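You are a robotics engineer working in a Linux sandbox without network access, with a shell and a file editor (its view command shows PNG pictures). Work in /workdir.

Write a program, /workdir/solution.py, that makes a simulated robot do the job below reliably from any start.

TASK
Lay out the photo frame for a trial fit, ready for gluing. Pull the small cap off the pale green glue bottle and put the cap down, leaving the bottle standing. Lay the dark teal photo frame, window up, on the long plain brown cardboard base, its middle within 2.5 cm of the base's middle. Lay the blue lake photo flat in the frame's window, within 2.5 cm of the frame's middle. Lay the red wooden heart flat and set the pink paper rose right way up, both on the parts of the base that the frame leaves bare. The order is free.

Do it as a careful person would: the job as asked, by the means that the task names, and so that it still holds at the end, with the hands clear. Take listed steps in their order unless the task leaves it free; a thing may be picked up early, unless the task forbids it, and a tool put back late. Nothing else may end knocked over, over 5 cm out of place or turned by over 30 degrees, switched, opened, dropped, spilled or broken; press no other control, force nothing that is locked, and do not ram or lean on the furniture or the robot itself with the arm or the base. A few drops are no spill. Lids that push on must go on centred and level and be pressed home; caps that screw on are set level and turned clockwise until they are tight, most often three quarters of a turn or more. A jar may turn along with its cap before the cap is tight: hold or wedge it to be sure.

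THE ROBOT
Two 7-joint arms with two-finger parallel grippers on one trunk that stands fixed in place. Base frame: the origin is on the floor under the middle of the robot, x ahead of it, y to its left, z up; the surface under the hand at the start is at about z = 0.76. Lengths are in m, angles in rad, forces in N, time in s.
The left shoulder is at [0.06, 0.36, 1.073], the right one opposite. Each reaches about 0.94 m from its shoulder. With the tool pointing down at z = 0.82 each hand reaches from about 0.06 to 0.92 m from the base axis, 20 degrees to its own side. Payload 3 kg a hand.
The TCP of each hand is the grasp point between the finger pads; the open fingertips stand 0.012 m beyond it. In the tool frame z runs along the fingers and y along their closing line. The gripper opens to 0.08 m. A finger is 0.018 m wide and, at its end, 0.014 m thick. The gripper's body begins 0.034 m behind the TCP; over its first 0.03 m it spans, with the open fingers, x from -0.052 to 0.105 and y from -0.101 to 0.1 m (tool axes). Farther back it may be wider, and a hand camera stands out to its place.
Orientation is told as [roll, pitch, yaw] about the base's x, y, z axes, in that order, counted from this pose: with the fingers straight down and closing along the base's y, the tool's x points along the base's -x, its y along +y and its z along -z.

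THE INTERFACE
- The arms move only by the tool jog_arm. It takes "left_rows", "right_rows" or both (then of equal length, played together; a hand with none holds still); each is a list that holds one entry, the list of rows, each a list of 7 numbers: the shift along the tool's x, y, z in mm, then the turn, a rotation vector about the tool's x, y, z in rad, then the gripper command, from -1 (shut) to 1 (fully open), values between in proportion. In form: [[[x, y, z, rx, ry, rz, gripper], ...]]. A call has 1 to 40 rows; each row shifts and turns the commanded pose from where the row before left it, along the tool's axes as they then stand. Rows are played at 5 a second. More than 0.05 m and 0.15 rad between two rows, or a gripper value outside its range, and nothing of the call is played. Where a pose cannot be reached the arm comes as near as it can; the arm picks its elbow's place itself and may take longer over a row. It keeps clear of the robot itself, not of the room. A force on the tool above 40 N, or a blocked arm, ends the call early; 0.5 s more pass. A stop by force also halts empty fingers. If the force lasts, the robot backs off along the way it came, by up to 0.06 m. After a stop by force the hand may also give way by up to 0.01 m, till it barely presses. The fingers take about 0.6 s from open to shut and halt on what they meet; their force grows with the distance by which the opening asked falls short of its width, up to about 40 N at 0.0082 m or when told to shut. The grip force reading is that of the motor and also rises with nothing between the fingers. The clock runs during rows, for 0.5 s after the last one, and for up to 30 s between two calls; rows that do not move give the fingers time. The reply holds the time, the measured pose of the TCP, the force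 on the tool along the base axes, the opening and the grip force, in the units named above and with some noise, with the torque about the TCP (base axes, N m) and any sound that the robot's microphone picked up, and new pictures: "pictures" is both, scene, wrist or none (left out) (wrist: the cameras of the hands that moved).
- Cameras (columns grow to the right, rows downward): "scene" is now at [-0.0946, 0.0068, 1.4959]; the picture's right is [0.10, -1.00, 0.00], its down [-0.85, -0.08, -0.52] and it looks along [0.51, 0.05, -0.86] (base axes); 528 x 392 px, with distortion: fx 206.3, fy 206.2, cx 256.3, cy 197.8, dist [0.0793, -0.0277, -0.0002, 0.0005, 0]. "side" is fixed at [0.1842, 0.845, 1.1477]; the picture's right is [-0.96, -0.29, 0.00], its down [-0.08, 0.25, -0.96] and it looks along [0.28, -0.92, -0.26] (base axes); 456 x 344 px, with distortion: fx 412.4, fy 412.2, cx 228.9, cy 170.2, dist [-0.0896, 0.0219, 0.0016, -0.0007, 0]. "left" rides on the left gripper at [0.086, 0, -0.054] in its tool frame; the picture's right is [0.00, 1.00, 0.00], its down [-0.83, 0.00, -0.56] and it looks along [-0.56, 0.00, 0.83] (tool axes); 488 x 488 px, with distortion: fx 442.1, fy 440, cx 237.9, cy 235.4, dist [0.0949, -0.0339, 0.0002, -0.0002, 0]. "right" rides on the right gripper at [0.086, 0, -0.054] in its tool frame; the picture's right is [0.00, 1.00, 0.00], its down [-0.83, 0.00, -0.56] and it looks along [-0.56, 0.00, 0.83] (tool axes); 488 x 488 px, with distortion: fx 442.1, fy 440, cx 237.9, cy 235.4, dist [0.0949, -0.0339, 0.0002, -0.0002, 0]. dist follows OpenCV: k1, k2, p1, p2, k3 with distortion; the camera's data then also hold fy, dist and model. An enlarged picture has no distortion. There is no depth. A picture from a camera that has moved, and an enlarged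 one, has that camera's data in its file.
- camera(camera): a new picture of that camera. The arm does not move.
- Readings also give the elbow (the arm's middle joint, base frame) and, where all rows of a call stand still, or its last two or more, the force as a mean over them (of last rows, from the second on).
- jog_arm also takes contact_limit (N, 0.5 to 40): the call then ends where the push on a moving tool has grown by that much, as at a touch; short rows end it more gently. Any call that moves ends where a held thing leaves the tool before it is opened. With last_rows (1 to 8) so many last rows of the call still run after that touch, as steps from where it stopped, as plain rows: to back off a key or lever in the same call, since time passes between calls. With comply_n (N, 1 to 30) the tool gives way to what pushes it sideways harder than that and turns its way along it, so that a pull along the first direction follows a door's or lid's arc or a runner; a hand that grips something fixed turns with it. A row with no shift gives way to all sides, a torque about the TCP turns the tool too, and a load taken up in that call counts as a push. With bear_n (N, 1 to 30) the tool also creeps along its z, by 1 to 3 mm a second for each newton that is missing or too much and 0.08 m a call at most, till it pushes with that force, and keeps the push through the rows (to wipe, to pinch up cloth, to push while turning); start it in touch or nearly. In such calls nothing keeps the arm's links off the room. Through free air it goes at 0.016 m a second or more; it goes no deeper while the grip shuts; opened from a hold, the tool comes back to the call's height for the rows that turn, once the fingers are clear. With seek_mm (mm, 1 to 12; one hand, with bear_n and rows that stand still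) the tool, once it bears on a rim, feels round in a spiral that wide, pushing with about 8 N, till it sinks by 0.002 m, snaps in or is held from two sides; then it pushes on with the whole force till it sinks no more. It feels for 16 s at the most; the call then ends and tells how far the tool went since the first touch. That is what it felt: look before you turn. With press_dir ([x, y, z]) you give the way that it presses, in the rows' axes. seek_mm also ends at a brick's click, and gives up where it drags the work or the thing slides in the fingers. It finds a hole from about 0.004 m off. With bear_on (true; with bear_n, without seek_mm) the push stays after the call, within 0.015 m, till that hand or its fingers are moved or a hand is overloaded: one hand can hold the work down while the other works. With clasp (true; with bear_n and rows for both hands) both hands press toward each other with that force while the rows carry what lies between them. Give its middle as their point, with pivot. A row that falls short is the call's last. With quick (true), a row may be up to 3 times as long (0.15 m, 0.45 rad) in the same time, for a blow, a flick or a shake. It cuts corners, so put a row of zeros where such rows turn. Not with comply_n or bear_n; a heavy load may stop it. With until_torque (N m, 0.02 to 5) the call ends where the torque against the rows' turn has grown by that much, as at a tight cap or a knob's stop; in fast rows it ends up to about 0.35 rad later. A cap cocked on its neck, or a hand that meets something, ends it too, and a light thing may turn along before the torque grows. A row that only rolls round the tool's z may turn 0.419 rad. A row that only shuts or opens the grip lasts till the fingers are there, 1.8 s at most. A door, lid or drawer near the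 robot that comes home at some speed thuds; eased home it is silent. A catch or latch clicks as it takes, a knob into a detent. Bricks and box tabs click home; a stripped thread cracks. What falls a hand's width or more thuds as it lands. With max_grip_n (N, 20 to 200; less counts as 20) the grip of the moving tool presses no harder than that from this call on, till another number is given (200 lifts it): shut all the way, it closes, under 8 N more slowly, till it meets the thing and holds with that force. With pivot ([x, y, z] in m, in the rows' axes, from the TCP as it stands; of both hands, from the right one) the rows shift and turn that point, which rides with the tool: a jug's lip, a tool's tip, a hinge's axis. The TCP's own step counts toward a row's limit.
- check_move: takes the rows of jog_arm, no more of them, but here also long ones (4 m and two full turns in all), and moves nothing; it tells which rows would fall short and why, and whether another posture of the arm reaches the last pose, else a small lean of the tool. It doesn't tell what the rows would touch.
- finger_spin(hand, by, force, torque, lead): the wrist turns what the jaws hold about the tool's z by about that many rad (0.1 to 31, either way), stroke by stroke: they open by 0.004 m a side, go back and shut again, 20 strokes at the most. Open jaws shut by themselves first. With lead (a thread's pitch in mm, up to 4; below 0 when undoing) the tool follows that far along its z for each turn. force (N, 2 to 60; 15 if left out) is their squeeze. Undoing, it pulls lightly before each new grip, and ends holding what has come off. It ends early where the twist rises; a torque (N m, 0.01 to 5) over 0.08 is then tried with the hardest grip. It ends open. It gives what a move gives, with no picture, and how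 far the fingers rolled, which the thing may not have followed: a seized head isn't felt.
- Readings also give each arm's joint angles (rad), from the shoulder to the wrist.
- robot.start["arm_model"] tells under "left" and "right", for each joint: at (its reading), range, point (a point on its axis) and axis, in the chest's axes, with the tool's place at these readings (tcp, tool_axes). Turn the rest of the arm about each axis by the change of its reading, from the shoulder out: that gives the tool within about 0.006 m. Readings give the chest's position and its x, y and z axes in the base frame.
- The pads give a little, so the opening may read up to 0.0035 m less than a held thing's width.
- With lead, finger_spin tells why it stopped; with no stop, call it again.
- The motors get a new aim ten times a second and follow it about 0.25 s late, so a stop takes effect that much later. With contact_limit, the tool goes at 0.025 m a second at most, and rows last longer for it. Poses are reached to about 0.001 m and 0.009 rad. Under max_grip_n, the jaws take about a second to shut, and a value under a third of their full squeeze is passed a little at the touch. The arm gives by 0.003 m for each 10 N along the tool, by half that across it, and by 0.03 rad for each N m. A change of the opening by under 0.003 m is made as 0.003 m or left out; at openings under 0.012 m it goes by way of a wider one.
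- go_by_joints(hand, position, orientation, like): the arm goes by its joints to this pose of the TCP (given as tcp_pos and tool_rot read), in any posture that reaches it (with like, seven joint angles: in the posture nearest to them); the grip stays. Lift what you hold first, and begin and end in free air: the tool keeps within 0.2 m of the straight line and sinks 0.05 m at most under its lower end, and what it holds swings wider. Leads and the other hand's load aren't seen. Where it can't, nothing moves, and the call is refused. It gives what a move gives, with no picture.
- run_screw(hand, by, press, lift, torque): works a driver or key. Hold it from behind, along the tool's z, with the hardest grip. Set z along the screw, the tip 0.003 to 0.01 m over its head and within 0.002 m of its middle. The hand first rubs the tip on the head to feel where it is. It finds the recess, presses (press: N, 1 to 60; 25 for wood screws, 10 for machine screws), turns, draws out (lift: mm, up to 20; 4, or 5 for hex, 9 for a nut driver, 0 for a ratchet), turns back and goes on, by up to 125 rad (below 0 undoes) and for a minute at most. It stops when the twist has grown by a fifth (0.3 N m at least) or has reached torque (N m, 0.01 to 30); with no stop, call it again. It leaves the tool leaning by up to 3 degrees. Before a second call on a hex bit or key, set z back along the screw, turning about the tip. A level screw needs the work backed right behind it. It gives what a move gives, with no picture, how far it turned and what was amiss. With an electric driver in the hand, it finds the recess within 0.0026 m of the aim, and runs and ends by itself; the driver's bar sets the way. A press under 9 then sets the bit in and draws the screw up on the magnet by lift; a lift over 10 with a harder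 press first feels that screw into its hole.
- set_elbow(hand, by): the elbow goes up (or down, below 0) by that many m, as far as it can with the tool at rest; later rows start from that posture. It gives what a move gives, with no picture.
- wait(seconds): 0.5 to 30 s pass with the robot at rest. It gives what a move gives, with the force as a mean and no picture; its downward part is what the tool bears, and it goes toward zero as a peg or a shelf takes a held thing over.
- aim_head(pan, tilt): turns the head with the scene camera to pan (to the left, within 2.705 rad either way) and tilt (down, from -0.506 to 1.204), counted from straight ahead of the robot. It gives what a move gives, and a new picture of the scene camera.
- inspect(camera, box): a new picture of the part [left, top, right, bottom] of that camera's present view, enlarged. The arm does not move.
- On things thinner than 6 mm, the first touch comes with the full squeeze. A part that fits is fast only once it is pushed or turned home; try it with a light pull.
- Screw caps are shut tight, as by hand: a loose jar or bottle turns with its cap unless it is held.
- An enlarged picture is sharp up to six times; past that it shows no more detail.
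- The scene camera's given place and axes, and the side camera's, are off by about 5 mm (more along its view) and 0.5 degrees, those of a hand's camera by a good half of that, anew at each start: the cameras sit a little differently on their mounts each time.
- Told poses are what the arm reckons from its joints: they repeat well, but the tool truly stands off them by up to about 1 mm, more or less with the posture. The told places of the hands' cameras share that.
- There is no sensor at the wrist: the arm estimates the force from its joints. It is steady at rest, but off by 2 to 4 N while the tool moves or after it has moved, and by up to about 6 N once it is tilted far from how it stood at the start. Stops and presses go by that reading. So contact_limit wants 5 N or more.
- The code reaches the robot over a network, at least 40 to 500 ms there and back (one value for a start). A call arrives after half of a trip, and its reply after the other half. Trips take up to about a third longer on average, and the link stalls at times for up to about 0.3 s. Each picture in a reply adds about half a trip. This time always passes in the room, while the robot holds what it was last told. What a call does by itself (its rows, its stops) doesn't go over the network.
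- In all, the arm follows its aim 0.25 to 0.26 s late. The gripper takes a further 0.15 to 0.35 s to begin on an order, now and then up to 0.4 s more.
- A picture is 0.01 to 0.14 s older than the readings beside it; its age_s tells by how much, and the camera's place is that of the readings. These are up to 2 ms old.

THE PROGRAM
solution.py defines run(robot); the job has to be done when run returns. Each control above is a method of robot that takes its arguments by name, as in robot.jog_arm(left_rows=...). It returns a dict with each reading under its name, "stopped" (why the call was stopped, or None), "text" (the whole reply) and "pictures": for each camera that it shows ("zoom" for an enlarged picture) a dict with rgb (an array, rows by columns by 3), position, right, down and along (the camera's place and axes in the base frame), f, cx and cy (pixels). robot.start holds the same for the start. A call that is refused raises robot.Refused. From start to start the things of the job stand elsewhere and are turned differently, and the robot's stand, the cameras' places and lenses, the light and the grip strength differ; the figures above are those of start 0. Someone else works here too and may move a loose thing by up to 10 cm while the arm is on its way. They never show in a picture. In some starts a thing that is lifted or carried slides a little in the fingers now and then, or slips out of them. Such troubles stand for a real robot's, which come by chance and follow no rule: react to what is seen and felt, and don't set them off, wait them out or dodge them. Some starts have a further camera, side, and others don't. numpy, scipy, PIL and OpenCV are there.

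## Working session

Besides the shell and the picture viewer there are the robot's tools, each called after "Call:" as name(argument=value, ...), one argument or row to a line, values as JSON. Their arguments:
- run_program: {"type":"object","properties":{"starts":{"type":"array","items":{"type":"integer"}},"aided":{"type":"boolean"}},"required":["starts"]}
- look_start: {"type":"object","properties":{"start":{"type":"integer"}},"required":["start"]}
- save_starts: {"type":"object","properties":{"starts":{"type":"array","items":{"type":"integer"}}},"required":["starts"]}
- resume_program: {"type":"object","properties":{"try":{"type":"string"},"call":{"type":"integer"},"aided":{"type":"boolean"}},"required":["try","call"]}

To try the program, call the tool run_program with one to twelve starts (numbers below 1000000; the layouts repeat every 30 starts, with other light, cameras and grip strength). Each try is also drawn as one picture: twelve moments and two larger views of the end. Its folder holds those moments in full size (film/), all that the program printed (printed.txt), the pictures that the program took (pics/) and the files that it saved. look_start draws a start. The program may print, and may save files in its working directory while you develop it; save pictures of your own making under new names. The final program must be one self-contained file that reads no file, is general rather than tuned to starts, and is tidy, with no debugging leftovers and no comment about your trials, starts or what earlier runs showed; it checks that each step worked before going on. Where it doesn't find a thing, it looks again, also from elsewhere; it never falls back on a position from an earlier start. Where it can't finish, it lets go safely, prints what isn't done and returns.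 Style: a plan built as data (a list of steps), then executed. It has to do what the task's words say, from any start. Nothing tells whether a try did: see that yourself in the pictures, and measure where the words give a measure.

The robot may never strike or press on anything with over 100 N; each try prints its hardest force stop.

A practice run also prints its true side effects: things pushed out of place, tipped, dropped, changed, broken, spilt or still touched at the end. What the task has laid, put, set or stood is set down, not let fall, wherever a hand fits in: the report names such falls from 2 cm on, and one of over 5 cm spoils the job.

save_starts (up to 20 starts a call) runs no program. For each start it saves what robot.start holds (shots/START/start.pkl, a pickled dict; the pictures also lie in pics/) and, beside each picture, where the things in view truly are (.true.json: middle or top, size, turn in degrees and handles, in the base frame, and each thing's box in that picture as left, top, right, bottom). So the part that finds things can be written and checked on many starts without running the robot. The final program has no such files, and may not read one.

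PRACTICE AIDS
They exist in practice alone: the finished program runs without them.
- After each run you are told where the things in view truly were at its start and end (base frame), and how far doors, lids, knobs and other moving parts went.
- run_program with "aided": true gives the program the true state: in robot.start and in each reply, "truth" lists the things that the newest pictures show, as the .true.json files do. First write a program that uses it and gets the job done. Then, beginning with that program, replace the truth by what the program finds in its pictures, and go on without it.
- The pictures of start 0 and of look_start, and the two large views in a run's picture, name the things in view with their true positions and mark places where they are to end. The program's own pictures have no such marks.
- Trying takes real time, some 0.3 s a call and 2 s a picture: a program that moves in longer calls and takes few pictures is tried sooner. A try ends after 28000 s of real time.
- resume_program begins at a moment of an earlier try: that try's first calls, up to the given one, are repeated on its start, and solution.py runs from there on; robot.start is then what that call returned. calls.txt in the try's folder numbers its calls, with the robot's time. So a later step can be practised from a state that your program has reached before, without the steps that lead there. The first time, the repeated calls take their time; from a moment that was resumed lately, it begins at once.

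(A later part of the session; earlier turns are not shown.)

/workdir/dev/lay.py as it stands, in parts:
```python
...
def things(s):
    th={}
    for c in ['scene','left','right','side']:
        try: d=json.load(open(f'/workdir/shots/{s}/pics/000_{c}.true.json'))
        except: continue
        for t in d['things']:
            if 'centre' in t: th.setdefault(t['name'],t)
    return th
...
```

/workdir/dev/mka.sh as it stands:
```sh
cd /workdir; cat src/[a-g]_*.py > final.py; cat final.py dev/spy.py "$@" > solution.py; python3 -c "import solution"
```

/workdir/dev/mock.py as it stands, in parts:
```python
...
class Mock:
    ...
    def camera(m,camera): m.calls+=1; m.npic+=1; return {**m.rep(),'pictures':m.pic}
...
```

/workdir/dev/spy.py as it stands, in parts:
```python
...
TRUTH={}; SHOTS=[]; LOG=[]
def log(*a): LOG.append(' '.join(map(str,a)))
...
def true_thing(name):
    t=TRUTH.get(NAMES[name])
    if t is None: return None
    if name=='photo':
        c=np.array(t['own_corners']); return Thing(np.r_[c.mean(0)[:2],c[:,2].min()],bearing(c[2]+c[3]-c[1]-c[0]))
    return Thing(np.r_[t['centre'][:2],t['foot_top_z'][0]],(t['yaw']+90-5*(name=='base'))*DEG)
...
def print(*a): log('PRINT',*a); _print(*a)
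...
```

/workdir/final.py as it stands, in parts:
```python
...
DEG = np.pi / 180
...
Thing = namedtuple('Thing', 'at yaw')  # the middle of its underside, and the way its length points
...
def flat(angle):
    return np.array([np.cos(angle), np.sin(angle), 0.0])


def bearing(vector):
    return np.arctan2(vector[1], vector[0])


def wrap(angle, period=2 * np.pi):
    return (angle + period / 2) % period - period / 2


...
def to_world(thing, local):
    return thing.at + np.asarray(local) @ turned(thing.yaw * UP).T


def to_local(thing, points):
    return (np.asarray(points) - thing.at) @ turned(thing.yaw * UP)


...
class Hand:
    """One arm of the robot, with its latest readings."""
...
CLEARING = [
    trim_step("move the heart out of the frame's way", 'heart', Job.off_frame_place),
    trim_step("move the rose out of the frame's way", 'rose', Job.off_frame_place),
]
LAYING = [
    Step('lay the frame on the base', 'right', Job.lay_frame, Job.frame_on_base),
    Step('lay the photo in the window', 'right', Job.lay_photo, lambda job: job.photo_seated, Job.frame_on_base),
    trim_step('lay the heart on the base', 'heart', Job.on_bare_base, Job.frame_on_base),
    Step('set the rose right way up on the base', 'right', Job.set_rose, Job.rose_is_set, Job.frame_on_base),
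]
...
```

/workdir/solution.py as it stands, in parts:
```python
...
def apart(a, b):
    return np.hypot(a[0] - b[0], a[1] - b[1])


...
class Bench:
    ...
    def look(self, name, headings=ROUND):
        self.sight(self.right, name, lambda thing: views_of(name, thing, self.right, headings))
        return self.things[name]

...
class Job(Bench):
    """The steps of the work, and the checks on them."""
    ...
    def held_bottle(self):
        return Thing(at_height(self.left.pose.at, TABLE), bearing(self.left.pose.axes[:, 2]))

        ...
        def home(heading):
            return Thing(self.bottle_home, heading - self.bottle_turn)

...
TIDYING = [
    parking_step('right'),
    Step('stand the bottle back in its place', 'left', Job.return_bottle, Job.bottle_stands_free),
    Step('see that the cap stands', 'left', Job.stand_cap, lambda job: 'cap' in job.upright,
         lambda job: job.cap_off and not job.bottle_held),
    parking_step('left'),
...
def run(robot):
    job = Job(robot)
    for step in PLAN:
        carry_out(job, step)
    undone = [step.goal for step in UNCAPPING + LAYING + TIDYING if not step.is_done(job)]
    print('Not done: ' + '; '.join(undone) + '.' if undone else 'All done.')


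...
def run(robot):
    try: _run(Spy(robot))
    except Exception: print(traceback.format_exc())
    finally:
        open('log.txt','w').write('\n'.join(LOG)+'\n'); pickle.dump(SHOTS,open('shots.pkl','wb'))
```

```bash
cd /workdir; cat > dev/exp_photo.py <<'EOF'


# ======== experiment: where the photo truly is at each stage of the carry
def probe(job,tag):
    job.robot.camera(camera='scene'); hand=job.right; p=hand.pose
    t=TRUTH['lake photo']; c=np.array(t['own_corners']); F=true_thing('frame')
    fwd=p.axes[:,2]; hd=bearing(fwd); left=flat(hd+np.pi/2)
    c=c[np.argsort(c@fwd)]; near,far=c[:2].mean(0),c[2:].mean(0)
    F=Thing(to_world(F._replace(yaw=job.things['frame'].yaw),job.window.thing.at),hd+wrap(F.yaw-hd,np.pi))
    lr=lambda pair: 1000*np.sign((pair[1]-pair[0])@left)*(pair[1][2]-pair[0][2])
    log(f"PROBE {tag} hd={hd/DEG:.1f} camleft={p.axes[:,0]@left:.2f} camup={p.axes[2,0]:.3f} side near/far={1000*(near-p.at)@left:.1f}/{1000*(far-p.at)@left:.1f} depth near/far={1000*(near-p.at)@fwd:.1f}/{1000*(far-p.at)@fwd:.1f}"
        f" leftup={lr(c[:2]):.1f}/{lr(c[2:]):.1f} inwin near={np.round(1000*to_local(F,near),1)} far={np.round(1000*to_local(F,far),1)} tcp={np.round(1000*to_local(F,p.at),1)} dyaw={wrap(hd-F.yaw)/DEG:.1f}")
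_move=Hand.move
import inspect as _insp
def move(self,*poses,**k):
    _move(self,*poses,**k)
    fr=_insp.currentframe().f_back
    if fr.f_code.co_name=='carry_photo':
        L=fr.f_locals; job=L['self']
        tag=[n for n in('before','over','stood') if poses[-1] is L.get(n)]
        tag=tag[0] if tag else 'scoop' if poses[0] is L['scoop'][0] else 'lowered' if poses[0] is L['lowered'][0] else 'drawn'
        probe(job,tag)
Hand.move=move
PLAN=PLAN[:2]+CLEARING+LAYING[:2]
TRIES=3
EOF
sh dev/mka.sh dev/exp_photo.py
```

```text
(no output)
```

Call:
run_program(
  starts=[72,70,73,60,34,36,16,13],
  aided=true,
)

```text
start 72: the program ran to its end; ended at 136 s after 63 calls; force stops 0; side effects: none; picture: runs/034_start72/film.png
truly, at the start (base frame, m): glue bottle middle [0.841, 0.007, 0.824], turned -130.0 degrees; photo frame middle [0.593, -0.071, 0.765], turned -90.0 degrees; cardboard base top [0.63, -0.26, 0.77], turned -4.0 degrees; lake photo middle [0.75, -0.11, 0.761], its own corners [[0.698, -0.084, 0.76], [0.706, -0.148, 0.76], [0.802, -0.136, 0.76], [0.794, -0.073, 0.76]], 100% lying open; wooden heart middle [0.769, -0.423, 0.762], turned 118.0 degrees; cardboard base middle [0.629, -0.262, 0.765], turned 0.0 degrees; rolled paper rose middle [0.414, -0.383, 0.766], turned 130.0 degrees
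truly, at the end (base frame, m): glue bottle middle [0.841, 0.007, 0.824], turned -130.0 degrees; photo frame middle [0.631, -0.259, 0.775], turned -95.0 degrees; cardboard base top [0.63, -0.26, 0.77], turned -4.0 degrees; lake photo middle [0.634, -0.259, 0.776], its own corners [[0.588, -0.223, 0.774], [0.583, -0.287, 0.774], [0.68, -0.294, 0.774], [0.684, -0.23, 0.774]], 100% lying open; wooden heart middle [0.769, -0.423, 0.762], turned 118.0 degrees; cardboard base middle [0.629, -0.262, 0.765], turned 0.0 degrees; glue bottle cap middle [0.841, 0.007, 0.88], turned -130.0 degrees; masking tape roll middle [0.93, -0.3, 0.769], turned -90.0 degrees
truly, parts that move: printer lid turns from 0 (shut) to 105 (open) degrees: -0 at the start, -0 to -0 on the way, -0 at the end
Not done: pull the cap off and put it down; lay the heart on the base; set the rose right way up on the base; take the right hand clear; see that the cap stands.

start 70: the program ran to its end; ended at 124 s after 58 calls; force stops 0; side effects: none; picture: runs/034_start70/film.png
truly, at the start (base frame, m): glue bottle middle [0.75, 0.106, 0.824], turned 122.0 degrees; photo frame middle [0.431, -0.006, 0.765], turned -90.0 degrees; cardboard base top [0.63, -0.26, 0.77], turned -4.0 degrees; lake photo middle [0.75, -0.11, 0.761], its own corners [[0.698, -0.084, 0.76], [0.706, -0.148, 0.76], [0.802, -0.136, 0.76], [0.794, -0.072, 0.76]], 100% lying open; wooden heart middle [0.744, -0.282, 0.762], turned 86.0 degrees; cardboard base middle [0.629, -0.262, 0.765], turned 0.0 degrees; rolled paper rose middle [0.581, -0.418, 0.766], turned 37.0 degrees; glue bottle cap middle [0.75, 0.106, 0.88], turned 122.0 degrees; poppies photo middle [0.725, 0.41, 0.762], its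 own corners [[0.682, 0.449, 0.76], [0.672, 0.386, 0.76], [0.768, 0.371, 0.76], [0.778, 0.434, 0.76]], 100% lying open; cardboard dress cut-out middle [0.805, 0.185, 0.762], turned -85.0 degrees; cardboard strut middle [0.85, 0.26, 0.762], turned -102.0 degrees; marked backing board middle [0.86, 0.385, 0.762], turned -4.0 degrees
truly, at the end (base frame, m): glue bottle middle [0.75, 0.106, 0.824], turned 122.0 degrees; photo frame middle [0.631, -0.259, 0.775], turned -95.0 degrees; cardboard base top [0.63, -0.26, 0.77], turned -4.0 degrees; lake photo middle [0.634, -0.259, 0.776], its own corners [[0.588, -0.224, 0.774], [0.583, -0.288, 0.774], [0.68, -0.295, 0.774], [0.684, -0.231, 0.774]], 100% lying open; wooden heart middle [0.744, -0.282, 0.762], turned 86.0 degrees; cardboard base middle [0.629, -0.262, 0.765], turned 0.0 degrees; rolled paper rose middle [0.581, -0.418, 0.766], turned 37.0 degrees; masking tape roll middle [0.93, -0.3, 0.769], turned -90.0 degrees; glue bottle cap middle [0.75, 0.106, 0.88], turned 122.0 degrees; green paper sheet middle [0.8, -0.618, 0.762], its own corners [[0.691, -0.473, 0.761], [0.699, -0.768, 0.77], [0.909, -0.761, 0.774], [0.901, -0.467, 0.761]], 100% lying open
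truly, parts that move: printer lid turns from 0 (shut) to 105 (open) degrees: -0 at the start, -0 to -0 on the way, -0 at the end
Not done: pull the cap off and put it down; lay the heart on the base; set the rose right way up on the base; take the right hand clear; see that the cap stands.

start 73: the program ran to its end; ended at 138 s after 66 calls; force stops 0; side effects: none; picture: runs/034_start73/film.png
truly, at the start (base frame, m): glue bottle middle [0.581, 0.216, 0.824], turned 5.0 degrees; photo frame middle [0.397, 0.036, 0.765], turned -90.0 degrees; cardboard base top [0.549, -0.201, 0.77], turned 67.0 degrees; lake photo middle [0.65, -0.01, 0.761], its own corners [[0.598, 0.016, 0.76], [0.606, -0.048, 0.76], [0.702, -0.036, 0.76], [0.694, 0.027, 0.76]], 100% lying open; wooden heart middle [0.747, -0.222, 0.762], turned -51.0 degrees; cardboard base middle [0.551, -0.202, 0.765], turned 71.0 degrees; rolled paper rose middle [0.462, -0.346, 0.766], turned 151.0 degrees; glue bottle cap middle [0.581, 0.216, 0.88], turned 5.0 degrees; cardboard dress cut-out middle [0.705, 0.285, 0.762], turned -85.0 degrees; cardboard strut middle [0.75, 0.36, 0.762], turned -102.0 degrees; poppies photo middle [0.625, 0.51, 0.762], its own corners [[0.582, 0.549, 0.76], [0.572, 0.486, 0.76], [0.668, 0.471, 0.76], [0.678, 0.534, 0.76]], 100% lying open
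truly, at the end (base frame, m): glue bottle middle [0.581, 0.216, 0.824], turned 5.0 degrees; photo frame middle [0.551, -0.199, 0.775], turned -24.0 degrees; cardboard base top [0.549, -0.201, 0.77], turned 67.0 degrees; lake photo middle [0.551, -0.203, 0.775], its own corners [[0.6, -0.171, 0.774], [0.542, -0.145, 0.774], [0.502, -0.234, 0.774], [0.561, -0.26, 0.774]], 100% lying open; wooden heart middle [0.747, -0.222, 0.762], turned -51.0 degrees; cardboard base middle [0.551, -0.202, 0.765], turned 71.0 degrees; rolled paper rose middle [0.462, -0.346, 0.766], turned 151.0 degrees; masking tape roll middle [0.83, -0.2, 0.769], turned -90.0 degrees; green paper sheet middle [0.7, -0.518, 0.762], its own corners [[0.591, -0.373, 0.761], [0.599, -0.668, 0.77], [0.809, -0.661, 0.774], [0.801, -0.367, 0.761]], 100% lying open; glue bottle cap middle [0.581, 0.216, 0.88], turned 5.0 degrees; poppies photo middle [0.625, 0.51, 0.762], its own corners [[0.582, 0.549, 0.76], [0.572, 0.486, 0.76], [0.668, 0.471, 0.76], [0.678, 0.534, 0.76]], 100% lying open
truly, parts that move: printer power key slides from 0 (shut) to 2 (open) mm: -0 at the start, -0 to -0 on the way, -0 at the end; printer print key slides from 0 (shut) to 2 (open) mm: -0 at the start, -0 to -0 on the way, -0 at the end
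Not done: pull the cap off and put it down; lay the heart on the base; set the rose right way up on the base; take the right hand clear; see that the cap stands.

start 60: the program ran to its end; ended at 156 s after 85 calls; force stops 0; side effects: none; picture: runs/034_start60/film.png
truly, at the start (base frame, m): glue bottle middle [0.503, 0.26, 0.824], turned 53.0 degrees; photo frame middle [0.464, 0.041, 0.765], turned -90.0 degrees; cardboard base top [0.54, -0.184, 0.77], turned 87.0 degrees; lake photo middle [0.6, -0.06, 0.761], its own corners [[0.548, -0.034, 0.76], [0.556, -0.098, 0.76], [0.652, -0.086, 0.76], [0.644, -0.023, 0.76]], 100% lying open; wooden heart middle [0.588, -0.29, 0.762], turned -76.0 degrees; cardboard base middle [0.542, -0.185, 0.765], turned 91.0 degrees; rolled paper rose middle [0.339, -0.341, 0.766], turned -109.0 degrees; glue bottle cap middle [0.503, 0.26, 0.88], turned 53.0 degrees; masking tape roll middle [0.78, -0.25, 0.769], turned -90.0 degrees; cardboard dress cut-out middle [0.655, 0.235, 0.762], turned -85.0 degrees; cardboard strut middle [0.7, 0.31, 0.762], turned -102.0 degrees; poppies photo middle [0.575, 0.46, 0.762], its own corners [[0.532, 0.499, 0.76], [0.522, 0.436, 0.76], [0.618, 0.421, 0.76], [0.628, 0.484, 0.76]], 100% lying open; green paper sheet middle [0.65, -0.568, 0.762], its own corners [[0.541, -0.423, 0.761], [0.549, -0.718, 0.77], [0.759, -0.711, 0.774], [0.751, -0.417, 0.761]], 100% lying open
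truly, at the end (base frame, m): glue bottle middle [0.503, 0.26, 0.824], turned 53.0 degrees; photo frame middle [0.543, -0.185, 0.775], turned 175.0 degrees; cardboard base top [0.54, -0.184, 0.77], turned 87.0 degrees; lake photo middle [0.544, -0.188, 0.775], its own corners [[0.579, -0.142, 0.774], [0.516, -0.137, 0.774], [0.508, -0.234, 0.774], [0.572, -0.239, 0.774]], 100% lying open; wooden heart middle [0.628, -0.189, 0.772], turned -82.0 degrees; cardboard base middle [0.542, -0.185, 0.765], turned 91.0 degrees; rolled paper rose middle [0.339, -0.341, 0.766], turned -109.0 degrees; masking tape roll middle [0.78, -0.25, 0.769], turned -90.0 degrees; glue bottle cap middle [0.503, 0.26, 0.88], turned 53.0 degrees; green paper sheet middle [0.65, -0.568, 0.762], its own corners [[0.541, -0.423, 0.761], [0.549, -0.718, 0.77], [0.759, -0.711, 0.774], [0.751, -0.417, 0.761]], 100% lying open; poppies photo middle [0.575, 0.46, 0.762], its own corners [[0.532, 0.499, 0.76], [0.522, 0.436, 0.76], [0.618, 0.421, 0.76], [0.628, 0.484, 0.76]], 100% lying open
truly, parts that move: printer power key slides from 0 (shut) to 2 (open) mm: -0 at the start, -0 to -0 on the way, -0 at the end; printer lid turns from 0 (shut) to 105 (open) degrees: -0 at the start, -0 to -0 on the way, -0 at the end
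Not done: pull the cap off and put it down; set the rose right way up on the base; take the right hand clear; see that the cap stands.

start 34: the program ran to its end; ended at 103 s after 53 calls; force stops 0; side effects: none; picture: runs/034_start34/film.png
truly, at the start (base frame, m): glue bottle middle [0.684, 0.081, 0.824], turned 171.0 degrees; photo frame middle [0.56, 0.103, 0.765], turned -90.0 degrees; cardboard base top [0.683, -0.184, 0.77], turned -146.0 degrees; lake photo middle [0.75, -0.01, 0.761], its own corners [[0.698, 0.016, 0.76], [0.706, -0.048, 0.76], [0.802, -0.036, 0.76], [0.794, 0.027, 0.76]], 100% lying open; wooden heart middle [0.872, -0.288, 0.762], turned -4.0 degrees; cardboard base middle [0.682, -0.182, 0.765], turned -142.0 degrees; rolled paper rose middle [0.517, -0.299, 0.766], turned -150.0 degrees; glue bottle cap middle [0.684, 0.081, 0.88], turned 171.0 degrees; masking tape roll middle [0.93, -0.2, 0.769], turned -90.0 degrees
truly, at the end (base frame, m): glue bottle middle [0.688, 0.08, 0.824], turned 177.0 degrees; photo frame middle [0.684, -0.184, 0.775], turned -58.0 degrees; cardboard base top [0.683, -0.184, 0.77], turned -146.0 degrees; lake photo middle [0.75, -0.01, 0.761], its own corners [[0.698, 0.016, 0.76], [0.706, -0.048, 0.76], [0.802, -0.036, 0.76], [0.794, 0.027, 0.76]], 100% lying open; wooden heart middle [0.872, -0.288, 0.762], turned -4.0 degrees; cardboard base middle [0.682, -0.182, 0.765], turned -142.0 degrees; rolled paper rose middle [0.517, -0.299, 0.766], turned -150.0 degrees; glue bottle cap middle [0.688, 0.08, 0.88], turned 177.0 degrees
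Trying to lay the photo in the window: no clear way for the right arm.
Trying to lay the photo in the window: no clear way for the right arm.
Trying to lay the photo in the window: no clear way for the right arm.
Not done: pull the cap off and put it down; lay the photo in the window; lay the heart on the base; set the rose right way up on the base; take the right hand clear; see that the cap stands.

start 36: the program ran to its end; ended at 166 s after 89 calls; force stops 0; side effects: none; picture: runs/034_start36/film.png
truly, at the start (base frame, m): glue bottle middle [0.759, 0.309, 0.824], turned -31.0 degrees; photo frame middle [0.507, -0.017, 0.765], turned -90.0 degrees; cardboard base top [0.68, -0.21, 0.77], turned -4.0 degrees; lake photo middle [0.8, -0.06, 0.761], its own corners [[0.748, -0.034, 0.76], [0.756, -0.098, 0.76], [0.852, -0.086, 0.76], [0.844, -0.023, 0.76]], 100% lying open; wooden heart middle [0.853, -0.257, 0.762], turned 104.0 degrees; cardboard base middle [0.679, -0.212, 0.765], turned 0.0 degrees; rolled paper rose middle [0.584, -0.239, 0.766], turned 56.0 degrees; glue bottle cap middle [0.759, 0.309, 0.88], turned -31.0 degrees; cardboard dress cut-out middle [0.855, 0.235, 0.762], turned -85.0 degrees; poppies photo middle [0.775, 0.46, 0.762], its own corners [[0.732, 0.499, 0.76], [0.722, 0.436, 0.76], [0.818, 0.421, 0.76], [0.828, 0.484, 0.76]], 100% lying open; masking tape roll middle [0.98, -0.25, 0.769], turned -90.0 degrees; cardboard strut middle [0.9, 0.31, 0.762], turned -102.0 degrees
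truly, at the end (base frame, m): glue bottle middle [0.759, 0.309, 0.824], turned -31.0 degrees; photo frame middle [0.68, -0.209, 0.775], turned -96.0 degrees; cardboard base top [0.68, -0.21, 0.77], turned -4.0 degrees; lake photo middle [0.683, -0.208, 0.776], its own corners [[0.637, -0.173, 0.774], [0.632, -0.236, 0.774], [0.729, -0.244, 0.774], [0.734, -0.18, 0.774]], 100% lying open; wooden heart middle [0.853, -0.257, 0.762], turned 104.0 degrees; cardboard base middle [0.679, -0.212, 0.765], turned 0.0 degrees; rolled paper rose middle [0.685, -0.123, 0.776], turned 58.0 degrees; masking tape roll middle [0.98, -0.25, 0.769], turned -90.0 degrees; green paper sheet middle [0.85, -0.568, 0.762], its own corners [[0.741, -0.423, 0.761], [0.749, -0.718, 0.77], [0.959, -0.712, 0.774], [0.951, -0.417, 0.761]], 100% lying open
Trying to move the rose out of the frame's way: the rose is not in the fingers (opening 0.0003 m).
Not done: pull the cap off and put it down; lay the heart on the base; set the rose right way up on the base; take the right hand clear; see that the cap stands.

start 16: the program ran to its end; ended at 116 s after 60 calls; force stops 0; side effects: none; picture: runs/034_start16/film.png
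truly, at the start (base frame, m): glue bottle middle [0.752, 0.312, 0.824], turned 27.0 degrees; photo frame middle [0.445, -0.035, 0.765], turned -90.0 degrees; cardboard base top [0.63, -0.21, 0.77], turned -4.0 degrees; lake photo middle [0.75, -0.06, 0.761], its own corners [[0.698, -0.034, 0.76], [0.706, -0.098, 0.76], [0.802, -0.086, 0.76], [0.794, -0.023, 0.76]], 100% lying open; wooden heart middle [0.79, -0.375, 0.762], turned -24.0 degrees; cardboard base middle [0.629, -0.212, 0.765], turned 0.0 degrees; rolled paper rose middle [0.517, -0.373, 0.766], turned 136.0 degrees; glue bottle cap middle [0.752, 0.312, 0.88], turned 27.0 degrees; poppies photo middle [0.725, 0.46, 0.762], its own corners [[0.682, 0.499, 0.76], [0.672, 0.436, 0.76], [0.768, 0.421, 0.76], [0.778, 0.484, 0.76]], 100% lying open; cardboard dress cut-out middle [0.805, 0.235, 0.762], turned -85.0 degrees; cardboard strut middle [0.85, 0.31, 0.762], turned -102.0 degrees; masking tape roll middle [0.93, -0.25, 0.769], turned -90.0 degrees; marked backing board middle [0.86, 0.435, 0.762], turned -4.0 degrees
truly, at the end (base frame, m): glue bottle middle [0.752, 0.312, 0.824], turned 27.0 degrees; photo frame middle [0.63, -0.208, 0.775], turned -96.0 degrees; cardboard base top [0.63, -0.21, 0.77], turned -4.0 degrees; lake photo middle [0.633, -0.207, 0.776], its own corners [[0.588, -0.171, 0.774], [0.582, -0.235, 0.774], [0.679, -0.243, 0.774], [0.685, -0.18, 0.774]], 100% lying open; wooden heart middle [0.79, -0.375, 0.762], turned -24.0 degrees; cardboard base middle [0.629, -0.212, 0.765], turned 0.0 degrees; rolled paper rose middle [0.517, -0.373, 0.766], turned 136.0 degrees; masking tape roll middle [0.93, -0.25, 0.769], turned -90.0 degrees; glue bottle cap middle [0.752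, 0.312, 0.88], turned 27.0 degrees
truly, parts that move: printer power key slides from 0 (shut) to 2 (open) mm: -0 at the start, -0 to -0 on the way, -0 at the end
Not done: pull the cap off and put it down; lay the heart on the base; set the rose right way up on the base; take the right hand clear; see that the cap stands.

start 13: the program ran to its end; ended at 108 s after 58 calls; force stops 0; side effects: none; picture: runs/034_start13/film.png
truly, at the start (base frame, m): glue bottle middle [0.581, 0.216, 0.824], turned 5.0 degrees; photo frame middle [0.397, 0.036, 0.765], turned -90.0 degrees; cardboard base top [0.549, -0.201, 0.77], turned 67.0 degrees; lake photo middle [0.65, -0.01, 0.761], its own corners [[0.598, 0.016, 0.76], [0.606, -0.048, 0.76], [0.702, -0.036, 0.76], [0.694, 0.028, 0.76]], 100% lying open; wooden heart middle [0.747, -0.222, 0.762], turned -51.0 degrees; cardboard base middle [0.551, -0.202, 0.765], turned 71.0 degrees; rolled paper rose middle [0.462, -0.346, 0.766], turned 151.0 degrees; glue bottle cap middle [0.581, 0.216, 0.88], turned 5.0 degrees; cardboard dress cut-out middle [0.705, 0.285, 0.762], turned -85.0 degrees; cardboard strut middle [0.75, 0.36, 0.762], turned -102.0 degrees; poppies photo middle [0.625, 0.51, 0.762], its own corners [[0.582, 0.549, 0.76], [0.572, 0.486, 0.76], [0.668, 0.471, 0.76], [0.678, 0.534, 0.76]], 100% lying open; marked backing board middle [0.76, 0.485, 0.762], turned -4.0 degrees; glue brush middle [0.866, 0.393, 0.765], turned -86.0 degrees; glue pot lid middle [0.965, 0.25, 0.807], turned -90.0 degrees; masking tape roll middle [0.83, -0.2, 0.769], turned -90.0 degrees; paint brush middle [0.904, 0.423, 0.765], turned -93.0 degrees
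truly, at the end (base frame, m): glue bottle middle [0.581, 0.216, 0.824], turned 5.0 degrees; photo frame middle [0.55, -0.201, 0.775], turned -25.0 degrees; cardboard base top [0.549, -0.201, 0.77], turned 67.0 degrees; lake photo middle [0.549, -0.208, 0.776], its own corners [[0.598, -0.177, 0.774], [0.54, -0.151, 0.774], [0.501, -0.24, 0.774], [0.559, -0.266, 0.774]], 100% lying open; wooden heart middle [0.747, -0.222, 0.762], turned -51.0 degrees; cardboard base middle [0.551, -0.202, 0.765], turned 71.0 degrees; rolled paper rose middle [0.462, -0.346, 0.766], turned 151.0 degrees; masking tape roll middle [0.83, -0.2, 0.769], turned -90.0 degrees; glue bottle cap middle [0.581, 0.216, 0.88], turned 5.0 degrees; green paper sheet middle [0.7, -0.518, 0.762], its own corners [[0.591, -0.373, 0.761], [0.599, -0.668, 0.77], [0.809, -0.661, 0.774], [0.801, -0.367, 0.761]], 100% lying open; poppies photo middle [0.625, 0.51, 0.762], its own corners [[0.582, 0.549, 0.76], [0.572, 0.486, 0.76], [0.668, 0.471, 0.76], [0.678, 0.534, 0.76]], 100% lying open
truly, parts that move: printer power key slides from 0 (shut) to 2 (open) mm: -0 at the start, -0 to -0 on the way, -0 at the end; printer lid turns from 0 (shut) to 105 (open) degrees: -0 at the start, -0 to -0 on the way, -0 at the end
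Not done: pull the cap off and put it down; lay the heart on the base; set the rose right way up on the base; take the right hand clear; stand the bottle back in its place; see that the cap stands.
```

```bash
cd /workdir; for s in 72 70 73 60 36 16 13; do echo "== $s"; grep -E "PROBE|trued" runs/034_start$s/log.txt | grep -v "PROBE over" | cut -c7-220 | sed 's/  */ /g'; grep -B6 "PROBE before" runs/034_start$s/log.txt | grep -E "see" | cut -c1-110; done
```

```text
== 72
 [ 1.9 5.2 -4.6] [ 8. -3.7 0. ]
before hd=0.5 camleft=1.00 camup=0.002 side near/far=2.1/1.2 depth near/far=-1.7/61.0 leftup=0.0/0.0 inwin near=[-313.4 233. -21. ] far=[-216.8 241.4 -20. ] tcp=[-284.3 233.7 1.9] dyaw=5.5
scoop hd=0.7 camleft=1.00 camup=0.000 side near/far=0.6/0.9 depth near/far=-1.3/84.6 leftup=-1.0/-0.0 inwin near=[-305.9 233.6 1.5] far=[-212.4 243.3 -20. ] tcp=[-279.5 235.6 31.1] dyaw=5.7
stood hd=-4.8 camleft=1.00 camup=-0.002 side near/far=1.0/3.6 depth near/far=-1.3/96.0 leftup=1.0/-0.0 inwin near=[-19.5 -0.3 65.5] far=[46.5 2.5 -6. ] tcp=[-18.4 -1.3 64.8] dyaw=0.2
lowered hd=-4.5 camleft=1.00 camup=-0.003 side near/far=1.7/3.2 depth near/far=9.5/70.7 leftup=-0.0/-0.0 inwin near=[-43. -0.4 13. ] far=[52.1 1.9 -6. ] tcp=[-35. -2. 28.] dyaw=0.5
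drawn hd=-3.7 camleft=1.00 camup=0.005 side near/far=2.0/1.2 depth near/far=67.3/112.6 leftup=0.0/-0.0 inwin near=[-44.6 0.5 -6. ] far=[52.1 1.9 -6. ] tcp=[-48.3 -1.6 68.2] dyaw=1.3
 see 42 photo 0.69 [ 0.3862 -0.0009  0.76  ] 0.5 err [-0.3 -0.9  1. ] 0.5  corners [-1, -1, 0, 0] top 2
== 70
 [-0.3 0.9 4.8] [4.6 0.7 0. ]
before hd=0.3 camleft=1.00 camup=0.003 side near/far=0.8/1.2 depth near/far=-1.3/61.6 leftup=-0.0/-0.0 inwin near=[-312.6 234.5 -21. ] far=[-216.1 244. -20. ] tcp=[-284. 236.4 2.2] dyaw=5.3
scoop hd=0.4 camleft=1.00 camup=0.000 side near/far=0.4/1.7 depth near/far=-0.5/85.5 leftup=-0.0/-0.0 inwin near=[-305.2 235.2 1. ] far=[-211.2 245.4 -20. ] tcp=[-279.2 237.2 31.3] dyaw=5.4
stood hd=-5.3 camleft=1.00 camup=0.000 side near/far=0.6/2.7 depth near/far=-1.2/96.5 leftup=-0.0/-0.0 inwin near=[-20.6 0.6 66. ] far=[45.5 2.4 -6. ] tcp=[-19.1 0. 65.8] dyaw=-0.3
lowered hd=-4.9 camleft=1.00 camup=0.002 side near/far=-0.2/1.5 depth near/far=10.2/70.9 leftup=-0.0/-0.0 inwin near=[-42.6 -0.3 12. ] far=[52.6 1.5 -6. ] tcp=[-34.9 -0.2 27.7] dyaw=0.1
drawn hd=-5.0 camleft=1.00 camup=-0.000 side near/far=1.1/2.5 depth near/far=68.3/113.7 leftup=-0.0/-0.0 inwin near=[-44.2 0. -6. ] far=[52.6 1.5 -6. ] tcp=[-49.5 -1. 68.5] dyaw=0.0
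 see 41 photo 0.64 [3.861e-01 3.000e-04 7.600e-01] 0.2 err [-0.9 -1.2  1. ] -0.4  corners [-1, -1, 0, 0] top 2
== 73
 [-1.2 -2.2 0.6] [-3.3 6.1 0. ]
before hd=-0.6 camleft=1.00 camup=-0.004 side near/far=0.3/0.8 depth near/far=-2.4/60.4 leftup=0.0/0.0 inwin near=[ 56.2 366.4 -21. ] far=[ 95.2 277.6 -20. ] tcp=[ 67.9 338.7 1.9] dyaw=-66.6
scoop hd=-0.5 camleft=1.00 camup=0.002 side near/far=-0.2/1.6 depth near/far=-1.0/85.3 leftup=-1.0/-0.0 inwin near=[ 59. 358.9 1.5] far=[ 98.3 273. -20. ] tcp=[ 69.9 334.5 31.9] dyaw=-66.5
stood hd=-113.7 camleft=1.00 camup=-0.002 side near/far=0.7/3.3 depth near/far=-1.0/96.4 leftup=-0.0/3.0 inwin near=[-18.7 0.6 65. ] far=[50.6 3.5 -3.5] tcp=[-17.3 -0.1 64.9] dyaw=0.3
lowered hd=-114.4 camleft=1.00 camup=-0.004 side near/far=-0.3/2.9 depth near/far=26.9/72.2 leftup=-0.0/-0.0 inwin near=[-41.1 0.4 -6. ] far=[55.7 3.1 -6. ] tcp=[-33.6 0.7 28.4] dyaw=-0.4
drawn hd=-113.5 camleft=1.00 camup=0.004 side near/far=0.2/1.9 depth near/far=68.0/113.3 leftup=-0.0/-0.0 inwin near=[-41.1 0.4 -6. ] far=[55.7 3.1 -6. ] tcp=[-47. 0.2 67.8] dyaw=0.5
 see 41 photo 0.68 [ 0.2891 -0.      0.76  ] -0.4 err [ 0.1 -0.3  1. ] -0.1  corners [-1, -1, 0, 0] top 2
== 60
 [-2.1 -1.2 1.8] [ 8.5 -1.9 0. ]
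before hd=0.2 camleft=1.00 camup=0.001 side near/far=0.6/0.3 depth near/far=-1.9/60.9 leftup=0.0/0.0 inwin near=[153.7 366.7 -21. ] far=[162.1 270.1 -20. ] tcp=[155.8 336.9 2.4] dyaw=-84.8
scoop hd=0.9 camleft=1.00 camup=0.003 side near/far=1.0/1.6 depth near/far=-1.7/84.5 leftup=-1.0/-0.0 inwin near=[154.4 358.8 1.5] far=[164.6 264.8 -20. ] tcp=[156.2 331.2 31.7] dyaw=-84.1
stood hd=-94.3 camleft=1.00 camup=0.002 side near/far=0.4/2.1 depth near/far=-1.4/95.1 leftup=-0.0/3.0 inwin near=[-19.8 2.3 66. ] far=[50.2 5. -0.5] tcp=[-18.3 2. 65.5] dyaw=0.7
lowered hd=-94.5 camleft=1.00 camup=0.002 side near/far=0.3/1.8 depth near/far=8.6/68.0 leftup=6.0/7.0 inwin near=[-41.8 1.4 14. ] far=[53.8 3.8 -2.5] tcp=[-33.4 1.2 28.2] dyaw=0.5
drawn hd=-94.5 camleft=1.00 camup=0.002 side near/far=2.2/2.2 depth near/far=65.1/110.3 leftup=7.0/7.0 inwin near=[-43. 2.8 -2.5] far=[53.3 3.7 -2.5] tcp=[-48.3 0.6 68.4] dyaw=0.5
 see 56 photo 0.75 [0.2392 0.0018 0.76  ] 0.3 err [ 0.7 -0.2  1. ] 0.3  corners [-1, -1, 0, 0] top 2
== 36
 [ 0.2 0.4 -1.2] [0.2 8.5 0. ]
before hd=-0.3 camleft=1.00 camup=0.002 side near/far=0.8/0.2 depth near/far=-0.5/62.4 leftup=-0.0/-0.0 inwin near=[-309.5 179.9 -21. ] far=[-212.9 189.1 -20. ] tcp=[-281.7 181.9 2.5] dyaw=5.7
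scoop hd=-0.4 camleft=1.00 camup=0.003 side near/far=0.5/0.2 depth near/far=-0.5/85.0 leftup=-0.0/-0.0 inwin near=[-302.6 181.7 0. ] far=[-208. 190.6 -20. ] tcp=[-276.2 183.7 30.6] dyaw=5.6
stood hd=-5.0 camleft=1.00 camup=0.002 side near/far=-0.5/2.0 depth near/far=0.6/97.9 leftup=1.0/-0.0 inwin near=[-19.9 -1.3 63.5] far=[48.1 2.3 -6. ] tcp=[-19.4 -0.8 64.9] dyaw=1.0
lowered hd=-5.7 camleft=1.00 camup=-0.005 side near/far=1.1/3.0 depth near/far=11.6/71.9 leftup=-1.0/-0.0 inwin near=[-43.2 -0.2 11.5] far=[52.6 2.3 -6. ] tcp=[-35.6 -1.2 28.6] dyaw=0.3
drawn hd=-4.9 camleft=1.00 camup=0.003 side near/far=1.7/2.4 depth near/far=67.7/114.0 leftup=-0.0/-0.0 inwin near=[-44.7 0.1 -6. ] far=[52.5 2.8 -6. ] tcp=[-49.4 -1.7 68.4] dyaw=1.1
 see 69 photo 0.63 [0.4372 0.0015 0.76  ] -0.4 err [-1.3  0.   1. ] 0.2  corners [-1, -1, 0, 0] top 2
== 16
 [0.5 1.2 1.7] [-11.1 -3.2 0. ]
before hd=0.2 camleft=-1.00 camup=-0.002 side near/far=-0.5/-0.8 depth near/far=-1.8/60.8 leftup=0.0/0.0 inwin near=[-311.9 181. -21. ] far=[-215.4 191.1 -20. ] tcp=[-282.5 184.7 2.2] dyaw=6.2
scoop hd=0.5 camleft=-1.00 camup=0.002 side near/far=-0.3/-0.1 depth near/far=-1.7/85.1 leftup=-0.0/0.0 inwin near=[-304.5 182.3 2. ] far=[-210.6 193.1 -20. ] tcp=[-278.2 185.5 31.3] dyaw=6.5
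stood hd=-5.3 camleft=-1.00 camup=-0.004 side near/far=0.2/2.3 depth near/far=-1.7/95.2 leftup=-0.0/4.0 inwin near=[-20.5 1. 65. ] far=[50.6 3.9 -1. ] tcp=[-18.8 0.7 64.3] dyaw=0.7
lowered hd=-6.1 camleft=-1.00 camup=0.005 side near/far=1.9/3.6 depth near/far=11.2/71.4 leftup=-1.0/-0.0 inwin near=[-43.1 1.1 11.5] far=[52.2 2.6 -6. ] tcp=[-35.2 -0.8 28.4] dyaw=-0.1
drawn hd=-5.2 camleft=-1.00 camup=-0.004 side near/far=1.3/1.6 depth near/far=67.7/113.4 leftup=0.0/0.0 inwin near=[-44.7 1.4 -6. ] far=[52.7 3.1 -6. ] tcp=[-49.2 0.1 68.3] dyaw=0.8
 see 43 photo 0.74 [0.3863 0.0048 0.76  ] 0.3 err [-0.2  1.3  1. ] 0.3  corners [-1, -1, 0, 0] top 2
== 13
 [-2.9 -0.6 1.2] [2.9 1.1 0. ]
before hd=0.1 camleft=1.00 camup=0.000 side near/far=-0.8/0.5 depth near/far=-2.2/60.9 leftup=-0.0/-0.0 inwin near=[ 48.1 366.4 -21. ] far=[ 90.4 279.1 -20. ] tcp=[ 61.6 339.5 2.4] dyaw=-64.9
scoop hd=0.2 camleft=1.00 camup=-0.004 side near/far=-1.2/0.5 depth near/far=-1.6/84.7 leftup=-1.0/-0.0 inwin near=[ 52.5 358. 1.5] far=[ 94.3 273.2 -20. ] tcp=[ 65. 334.4 30.9] dyaw=-64.8
stood hd=-115.5 camleft=1.00 camup=0.000 side near/far=0.3/2.4 depth near/far=-2.0/95.3 leftup=-0.0/1.0 inwin near=[-19.7 2.1 66. ] far=[46.4 3.7 -5.5] tcp=[-17.9 1.8 64.9] dyaw=-0.5
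lowered hd=-115.5 camleft=1.00 camup=-0.002 side near/far=-1.0/2.1 depth near/far=27.1/72.6 leftup=-0.0/-0.0 inwin near=[-41.9 0. -6. ] far=[55.3 2.3 -6. ] tcp=[-35.1 1. 28.2] dyaw=-0.5
drawn hd=-115.6 camleft=1.00 camup=-0.002 side near/far=-0.4/2.9 depth near/far=67.8/113.5 leftup=-0.0/-0.0 inwin near=[-41.9 0. -6. ] far=[55.3 2.3 -6. ] tcp=[-47.9 0.5 67.6] dyaw=-0.6
 see 41 photo 0.56 [ 0.2877 -0.0021  0.76  ] 0.3 err [1.2 0.7 1. ] -0.6  corners [-1, -1, 0, 0] top 2
```

```bash
cd /workdir; for s in 72 70 73 60 36 16 13; do grep -E "PROBE over" runs/034_start$s/log.txt | cut -c7-220 | sed 's/  */ /g'; done; python3 - <<'EOF'
import re,glob,numpy as np
for tag in 'before scoop over stood lowered drawn'.split():
    R=[]
    for p in glob.glob('/workdir/runs/034_*/log.txt'):
        for l in open(p):
            if l.startswith('PROBE '+tag):
                a=re.search(r'side near/far=(\S+)/(\S+)',l); n=re.search(r'near=\[(.*?)\] far=\[(.*?)\] tcp=\[(.*?)\] dyaw=(\S+)',l)
                R.append([float(a[1]),float(a[2]),*[float(v) for k in (1,2,3) for v in n[k].split()],float(n[4])])
    R=np.array(R); np.set_printoptions(precision=1,suppress=True,linewidth=170); print(tag,R.mean(0),'\n    sd',R.std(0))
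EOF
```

```text
over hd=-4.2 camleft=1.00 camup=-0.000 side near/far=1.2/3.4 depth near/far=-0.9/95.7 leftup=1.0/-0.0 inwin near=[-19.5 -0.3 91.5] far=[44.5 2.8 19. ] tcp=[-18.6 -1.5 91.1] dyaw=0.8
over hd=-5.3 camleft=1.00 camup=0.000 side near/far=1.2/3.1 depth near/far=-1.6/95.5 leftup=-0.0/1.0 inwin near=[-19.6 0.2 90. ] far=[44. 1.7 16.5] tcp=[-18.6 -1. 88.8] dyaw=-0.3
over hd=-113.7 camleft=1.00 camup=-0.002 side near/far=1.0/3.2 depth near/far=-0.8/96.1 leftup=-1.0/-0.0 inwin near=[-18. 1.4 89.5] far=[45.4 4. 16. ] tcp=[-16.6 0.4 89.7] dyaw=0.3
over hd=-94.5 camleft=1.00 camup=0.000 side near/far=0.4/2.5 depth near/far=-2.1/94.9 leftup=-0.0/-0.0 inwin near=[-19.7 1.3 90. ] far=[44.3 3.9 17. ] tcp=[-17.4 0.9 89.3] dyaw=0.5
over hd=-4.9 camleft=1.00 camup=0.003 side near/far=-0.1/1.9 depth near/far=-0.2/96.5 leftup=1.0/1.0 inwin near=[-20. -0.8 89.5] far=[43.5 2.4 16.5] tcp=[-19. -0.7 90.2] dyaw=1.1
over hd=-5.7 camleft=-1.00 camup=0.003 side near/far=0.2/1.5 depth near/far=-1.0/95.8 leftup=-0.0/-0.0 inwin near=[-20.5 1. 89. ] far=[43.2 2.6 16. ] tcp=[-18.7 0.7 89.4] dyaw=0.3
over hd=-115.4 camleft=1.00 camup=-0.005 side near/far=0.3/3.1 depth near/far=-1.5/95.8 leftup=-0.0/1.0 inwin near=[-19.7 1. 91. ] far=[44.4 3.3 17.5] tcp=[-18.3 0.6 90.2] dyaw=-0.4
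before [   0.5    0.5 -141.3  275.4  -21.   -73.4  241.8  -20.  -121.   264.5    2.2  -27.7] 
    sd [  0.9   0.6 199.4  81.4   0.  165.3  35.5   0.  189.3  66.9   0.2  38.9]
scoop [   0.1    0.9 -136.   272.6    1.3  -69.3  240.5  -20.  -117.4  263.2   31.3  -27.5] 
    sd [  0.7   0.7 197.   77.    0.6 164.5  32.7   0.  187.7  63.9   0.4  38.8]
over [  0.6   2.7 -19.6   0.5  90.1  44.2   3.   16.9 -18.2  -0.1  89.8   0.3] 
    sd [0.5 0.7 0.7 0.8 0.8 0.7 0.8 1.  0.8 0.9 0.7 0.5]
stood [  0.4   2.6 -19.8   0.7  65.3  48.3   3.3  -4.1 -18.5   0.3  65.    0.3] 
    sd [0.4 0.6 0.6 1.2 0.8 2.  0.9 2.3 0.7 1.2 0.5 0.5]
lowered [  0.5   2.6 -42.4   0.3   7.1  53.5   2.5  -5.5 -34.7  -0.2  28.2   0.1] 
    sd [1.  0.7 0.7 0.7 8.4 1.4 0.7 1.2 0.8 1.1 0.3 0.4]
drawn [  1.2   2.1 -43.5   0.7  -5.5  53.5   2.6  -5.5 -48.5  -0.4  68.2   0.5] 
    sd [0.9 0.5 1.4 1.  1.2 1.3 0.7 1.2 0.8 0.9 0.3 0.6]
```

```bash
cd /workdir; cat dev/rosemock.py | head -30; cat > dev/slipmock.py <<'EOF'
"""Mock runs of only the bottle steps, with a slip noticed at the n-th look."""
import sys
src=open('/workdir/dev/mock.py').read().split("for s in eval(sys.argv[2]):")[0]; exec(src)
P=S.PLAN; S.PLAN=[P[0],P[2],P[3],S.TIDYING[0],S.TIDYING[1]]
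for s in eval(sys.argv[2]):
    res=[]
    for when in eval(sys.argv[3]):
        M=m=Mock(s); home=m.T['bottle']; st={'n':0,'carry':0}
        cb=S.Job.carry_bottle
        def carry(self,goal):
            st['carry']+=1; st['n']=0; st['len']=S.apart(goal.at,self.held_bottle().at)/0.016+1; cb(self,goal)
        def collar(p):
            st['n']+=1
            return np.array([st['carry']!=when[0] or st['n']<2+when[1]*st['len']]*3)
        S.Job.carry_bottle=carry; S.held_collar=collar; f=io.StringIO()
        with contextlib.redirect_stdout(f): S.run(m)
        S.Job.carry_bottle=cb; b=m.T['bottle']; d=S.apart(b.at,home.at); t=S.wrap(b.yaw-home.yaw)/DEG
        ok=d<0.03 and abs(t)<21 and 'cap' in m.T
        res.append(f"{st['carry']}" if ok else f"BAD{when}(d={d:.2f},t={t:.0f},n={st['carry']})")
        if len(sys.argv)>4: print(f.getvalue())
    print(s,np.round(home.at[:2],2),' '.join(res),flush=True)
EOF
sh dev/mka.sh; cd dev; W="[(1,.1),(1,.5),(1,.9),(2,0),(2,.25),(2,.5),(2,.75),(2,.95)]"; time (OMP_NUM_THREADS=1 python3 slipmock.py ../solution.py "range(0,30,2)" "$W" > /tmp/a.txt & OMP_NUM_THREADS=1 python3 slipmock.py ../solution.py "range(1,30,2)" "$W" > /tmp/b.txt; wait); sort -n /tmp/a.txt /tmp/b.txt
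```

```text
import sys
src=open('/workdir/dev/mock.py').read().split("for s in eval(sys.argv[2]):")[0]
exec(src)
from collections import Counter
for s in eval(sys.argv[2]):
  for where in('table','near','far'):
    out=''
    for yaw in S.ROUND+0.1:
        M=m=Mock(s); b=m.T['base']; m.T['frame']=S.Thing(b.at+[0,0,.01],b.yaw+np.pi/2)
        ends=sorted([S.to_world(b,[k*0.086,0,.01]) for k in(-1,1)],key=lambda p:S.apart(p,[.06,-.36]))
        p={'table':m.T['rose'].at,'near':ends[0],'far':ends[1]}[where]
        m.T['rose']=S.Thing(p,yaw); S.log=lambda *a:None
        job=S.Job(m); m.n=0; f_survey(job); job.free_space=None
        r=''
        with contextlib.redirect_stdout(io.StringIO()):
          for k in range(3):
            try:
                job.stands('rose'); job.note('rose',m.T['rose']); job.stand_up('rose')
            except S.Setback as e: r+='X' if 'clear way' in str(e) else 'E'; break
            if job.right.pose.axes[2,2]>-0.7: r+='o'; break
            r+='t'
        out+=f'{r:4}'
    print(s,where,np.round(p[:2],2),out,flush=True)
0 [0.5  0.26] 3 3 3 3 3 3 3 3
1 [0.73 0.08] 3 3 3 3 3 3 3 3
2 [0.86 0.04] 3 3 3 3 3 3 3 3
3 [0.66 0.19] 3 3 3 3 3 3 3 3
4 [0.68 0.08] 3 3 3 4 3 3 3 3
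5 [0.69 0.16] 3 3 3 3 3 3 3 3
6 [0.76 0.31] 3 3 3 4 3 3 3 3
7 [0.71 0.22] 3 3 3 3 3 3 3 3
8 [0.78 0.17] 3 3 3 3 3 3 3 3
9 [0.8 0.1] 3 3 3 3 3 3 3 3
10 [0.75 0.11] 3 3 3 3 3 3 3 3
11 [ 0.83 -0.01] 3 3 3 3 3 3 3 3
12 [0.84 0.01] 3 3 3 3 3 3 3 3
13 [0.58 0.22] 3 3 3 3 3 3 3 3
14 [0.64 0.01] 3 3 3 3 3 3 3 3
15 [0.89 0.1 ] 3 3 3 3 3 3 3 3
16 [0.75 0.31] 3 3 3 4 3 3 3 3
17 [0.92 0.1 ] 3 3 3 3 3 3 3 3
18 [ 0.75 -0.  ] 3 3 3 3 3 3 3 3
19 [0.74 0.02] 3 3 3 3 3 3 3 3
20 [0.88 0.11] 3 3 3 3 3 3 3 3
21 [0.78 0.31] 3 3 3 3 3 3 3 3
22 [0.83 0.15] 3 3 3 3 3 3 3 3
23 [0.72 0.25] 3 3 3 3 3 3 3 3
24 [0.79 0.12] 3 3 3 3 3 3 3 3
25 [0.64 0.33] 3 3 3 3 3 3 3 3
26 [0.63 0.06] 3 3 3 3 3 3 3 3
27 [0.7  0.28] 3 3 3 3 3 3 3 3
28 [0.68 0.36] 3 3 3 3 3 3 3 2
29 [0.79 0.19] 3 3 3 3 3 3 3 3
real	4m3.022s
user	7m19.834s
sys	0m36.168s
```

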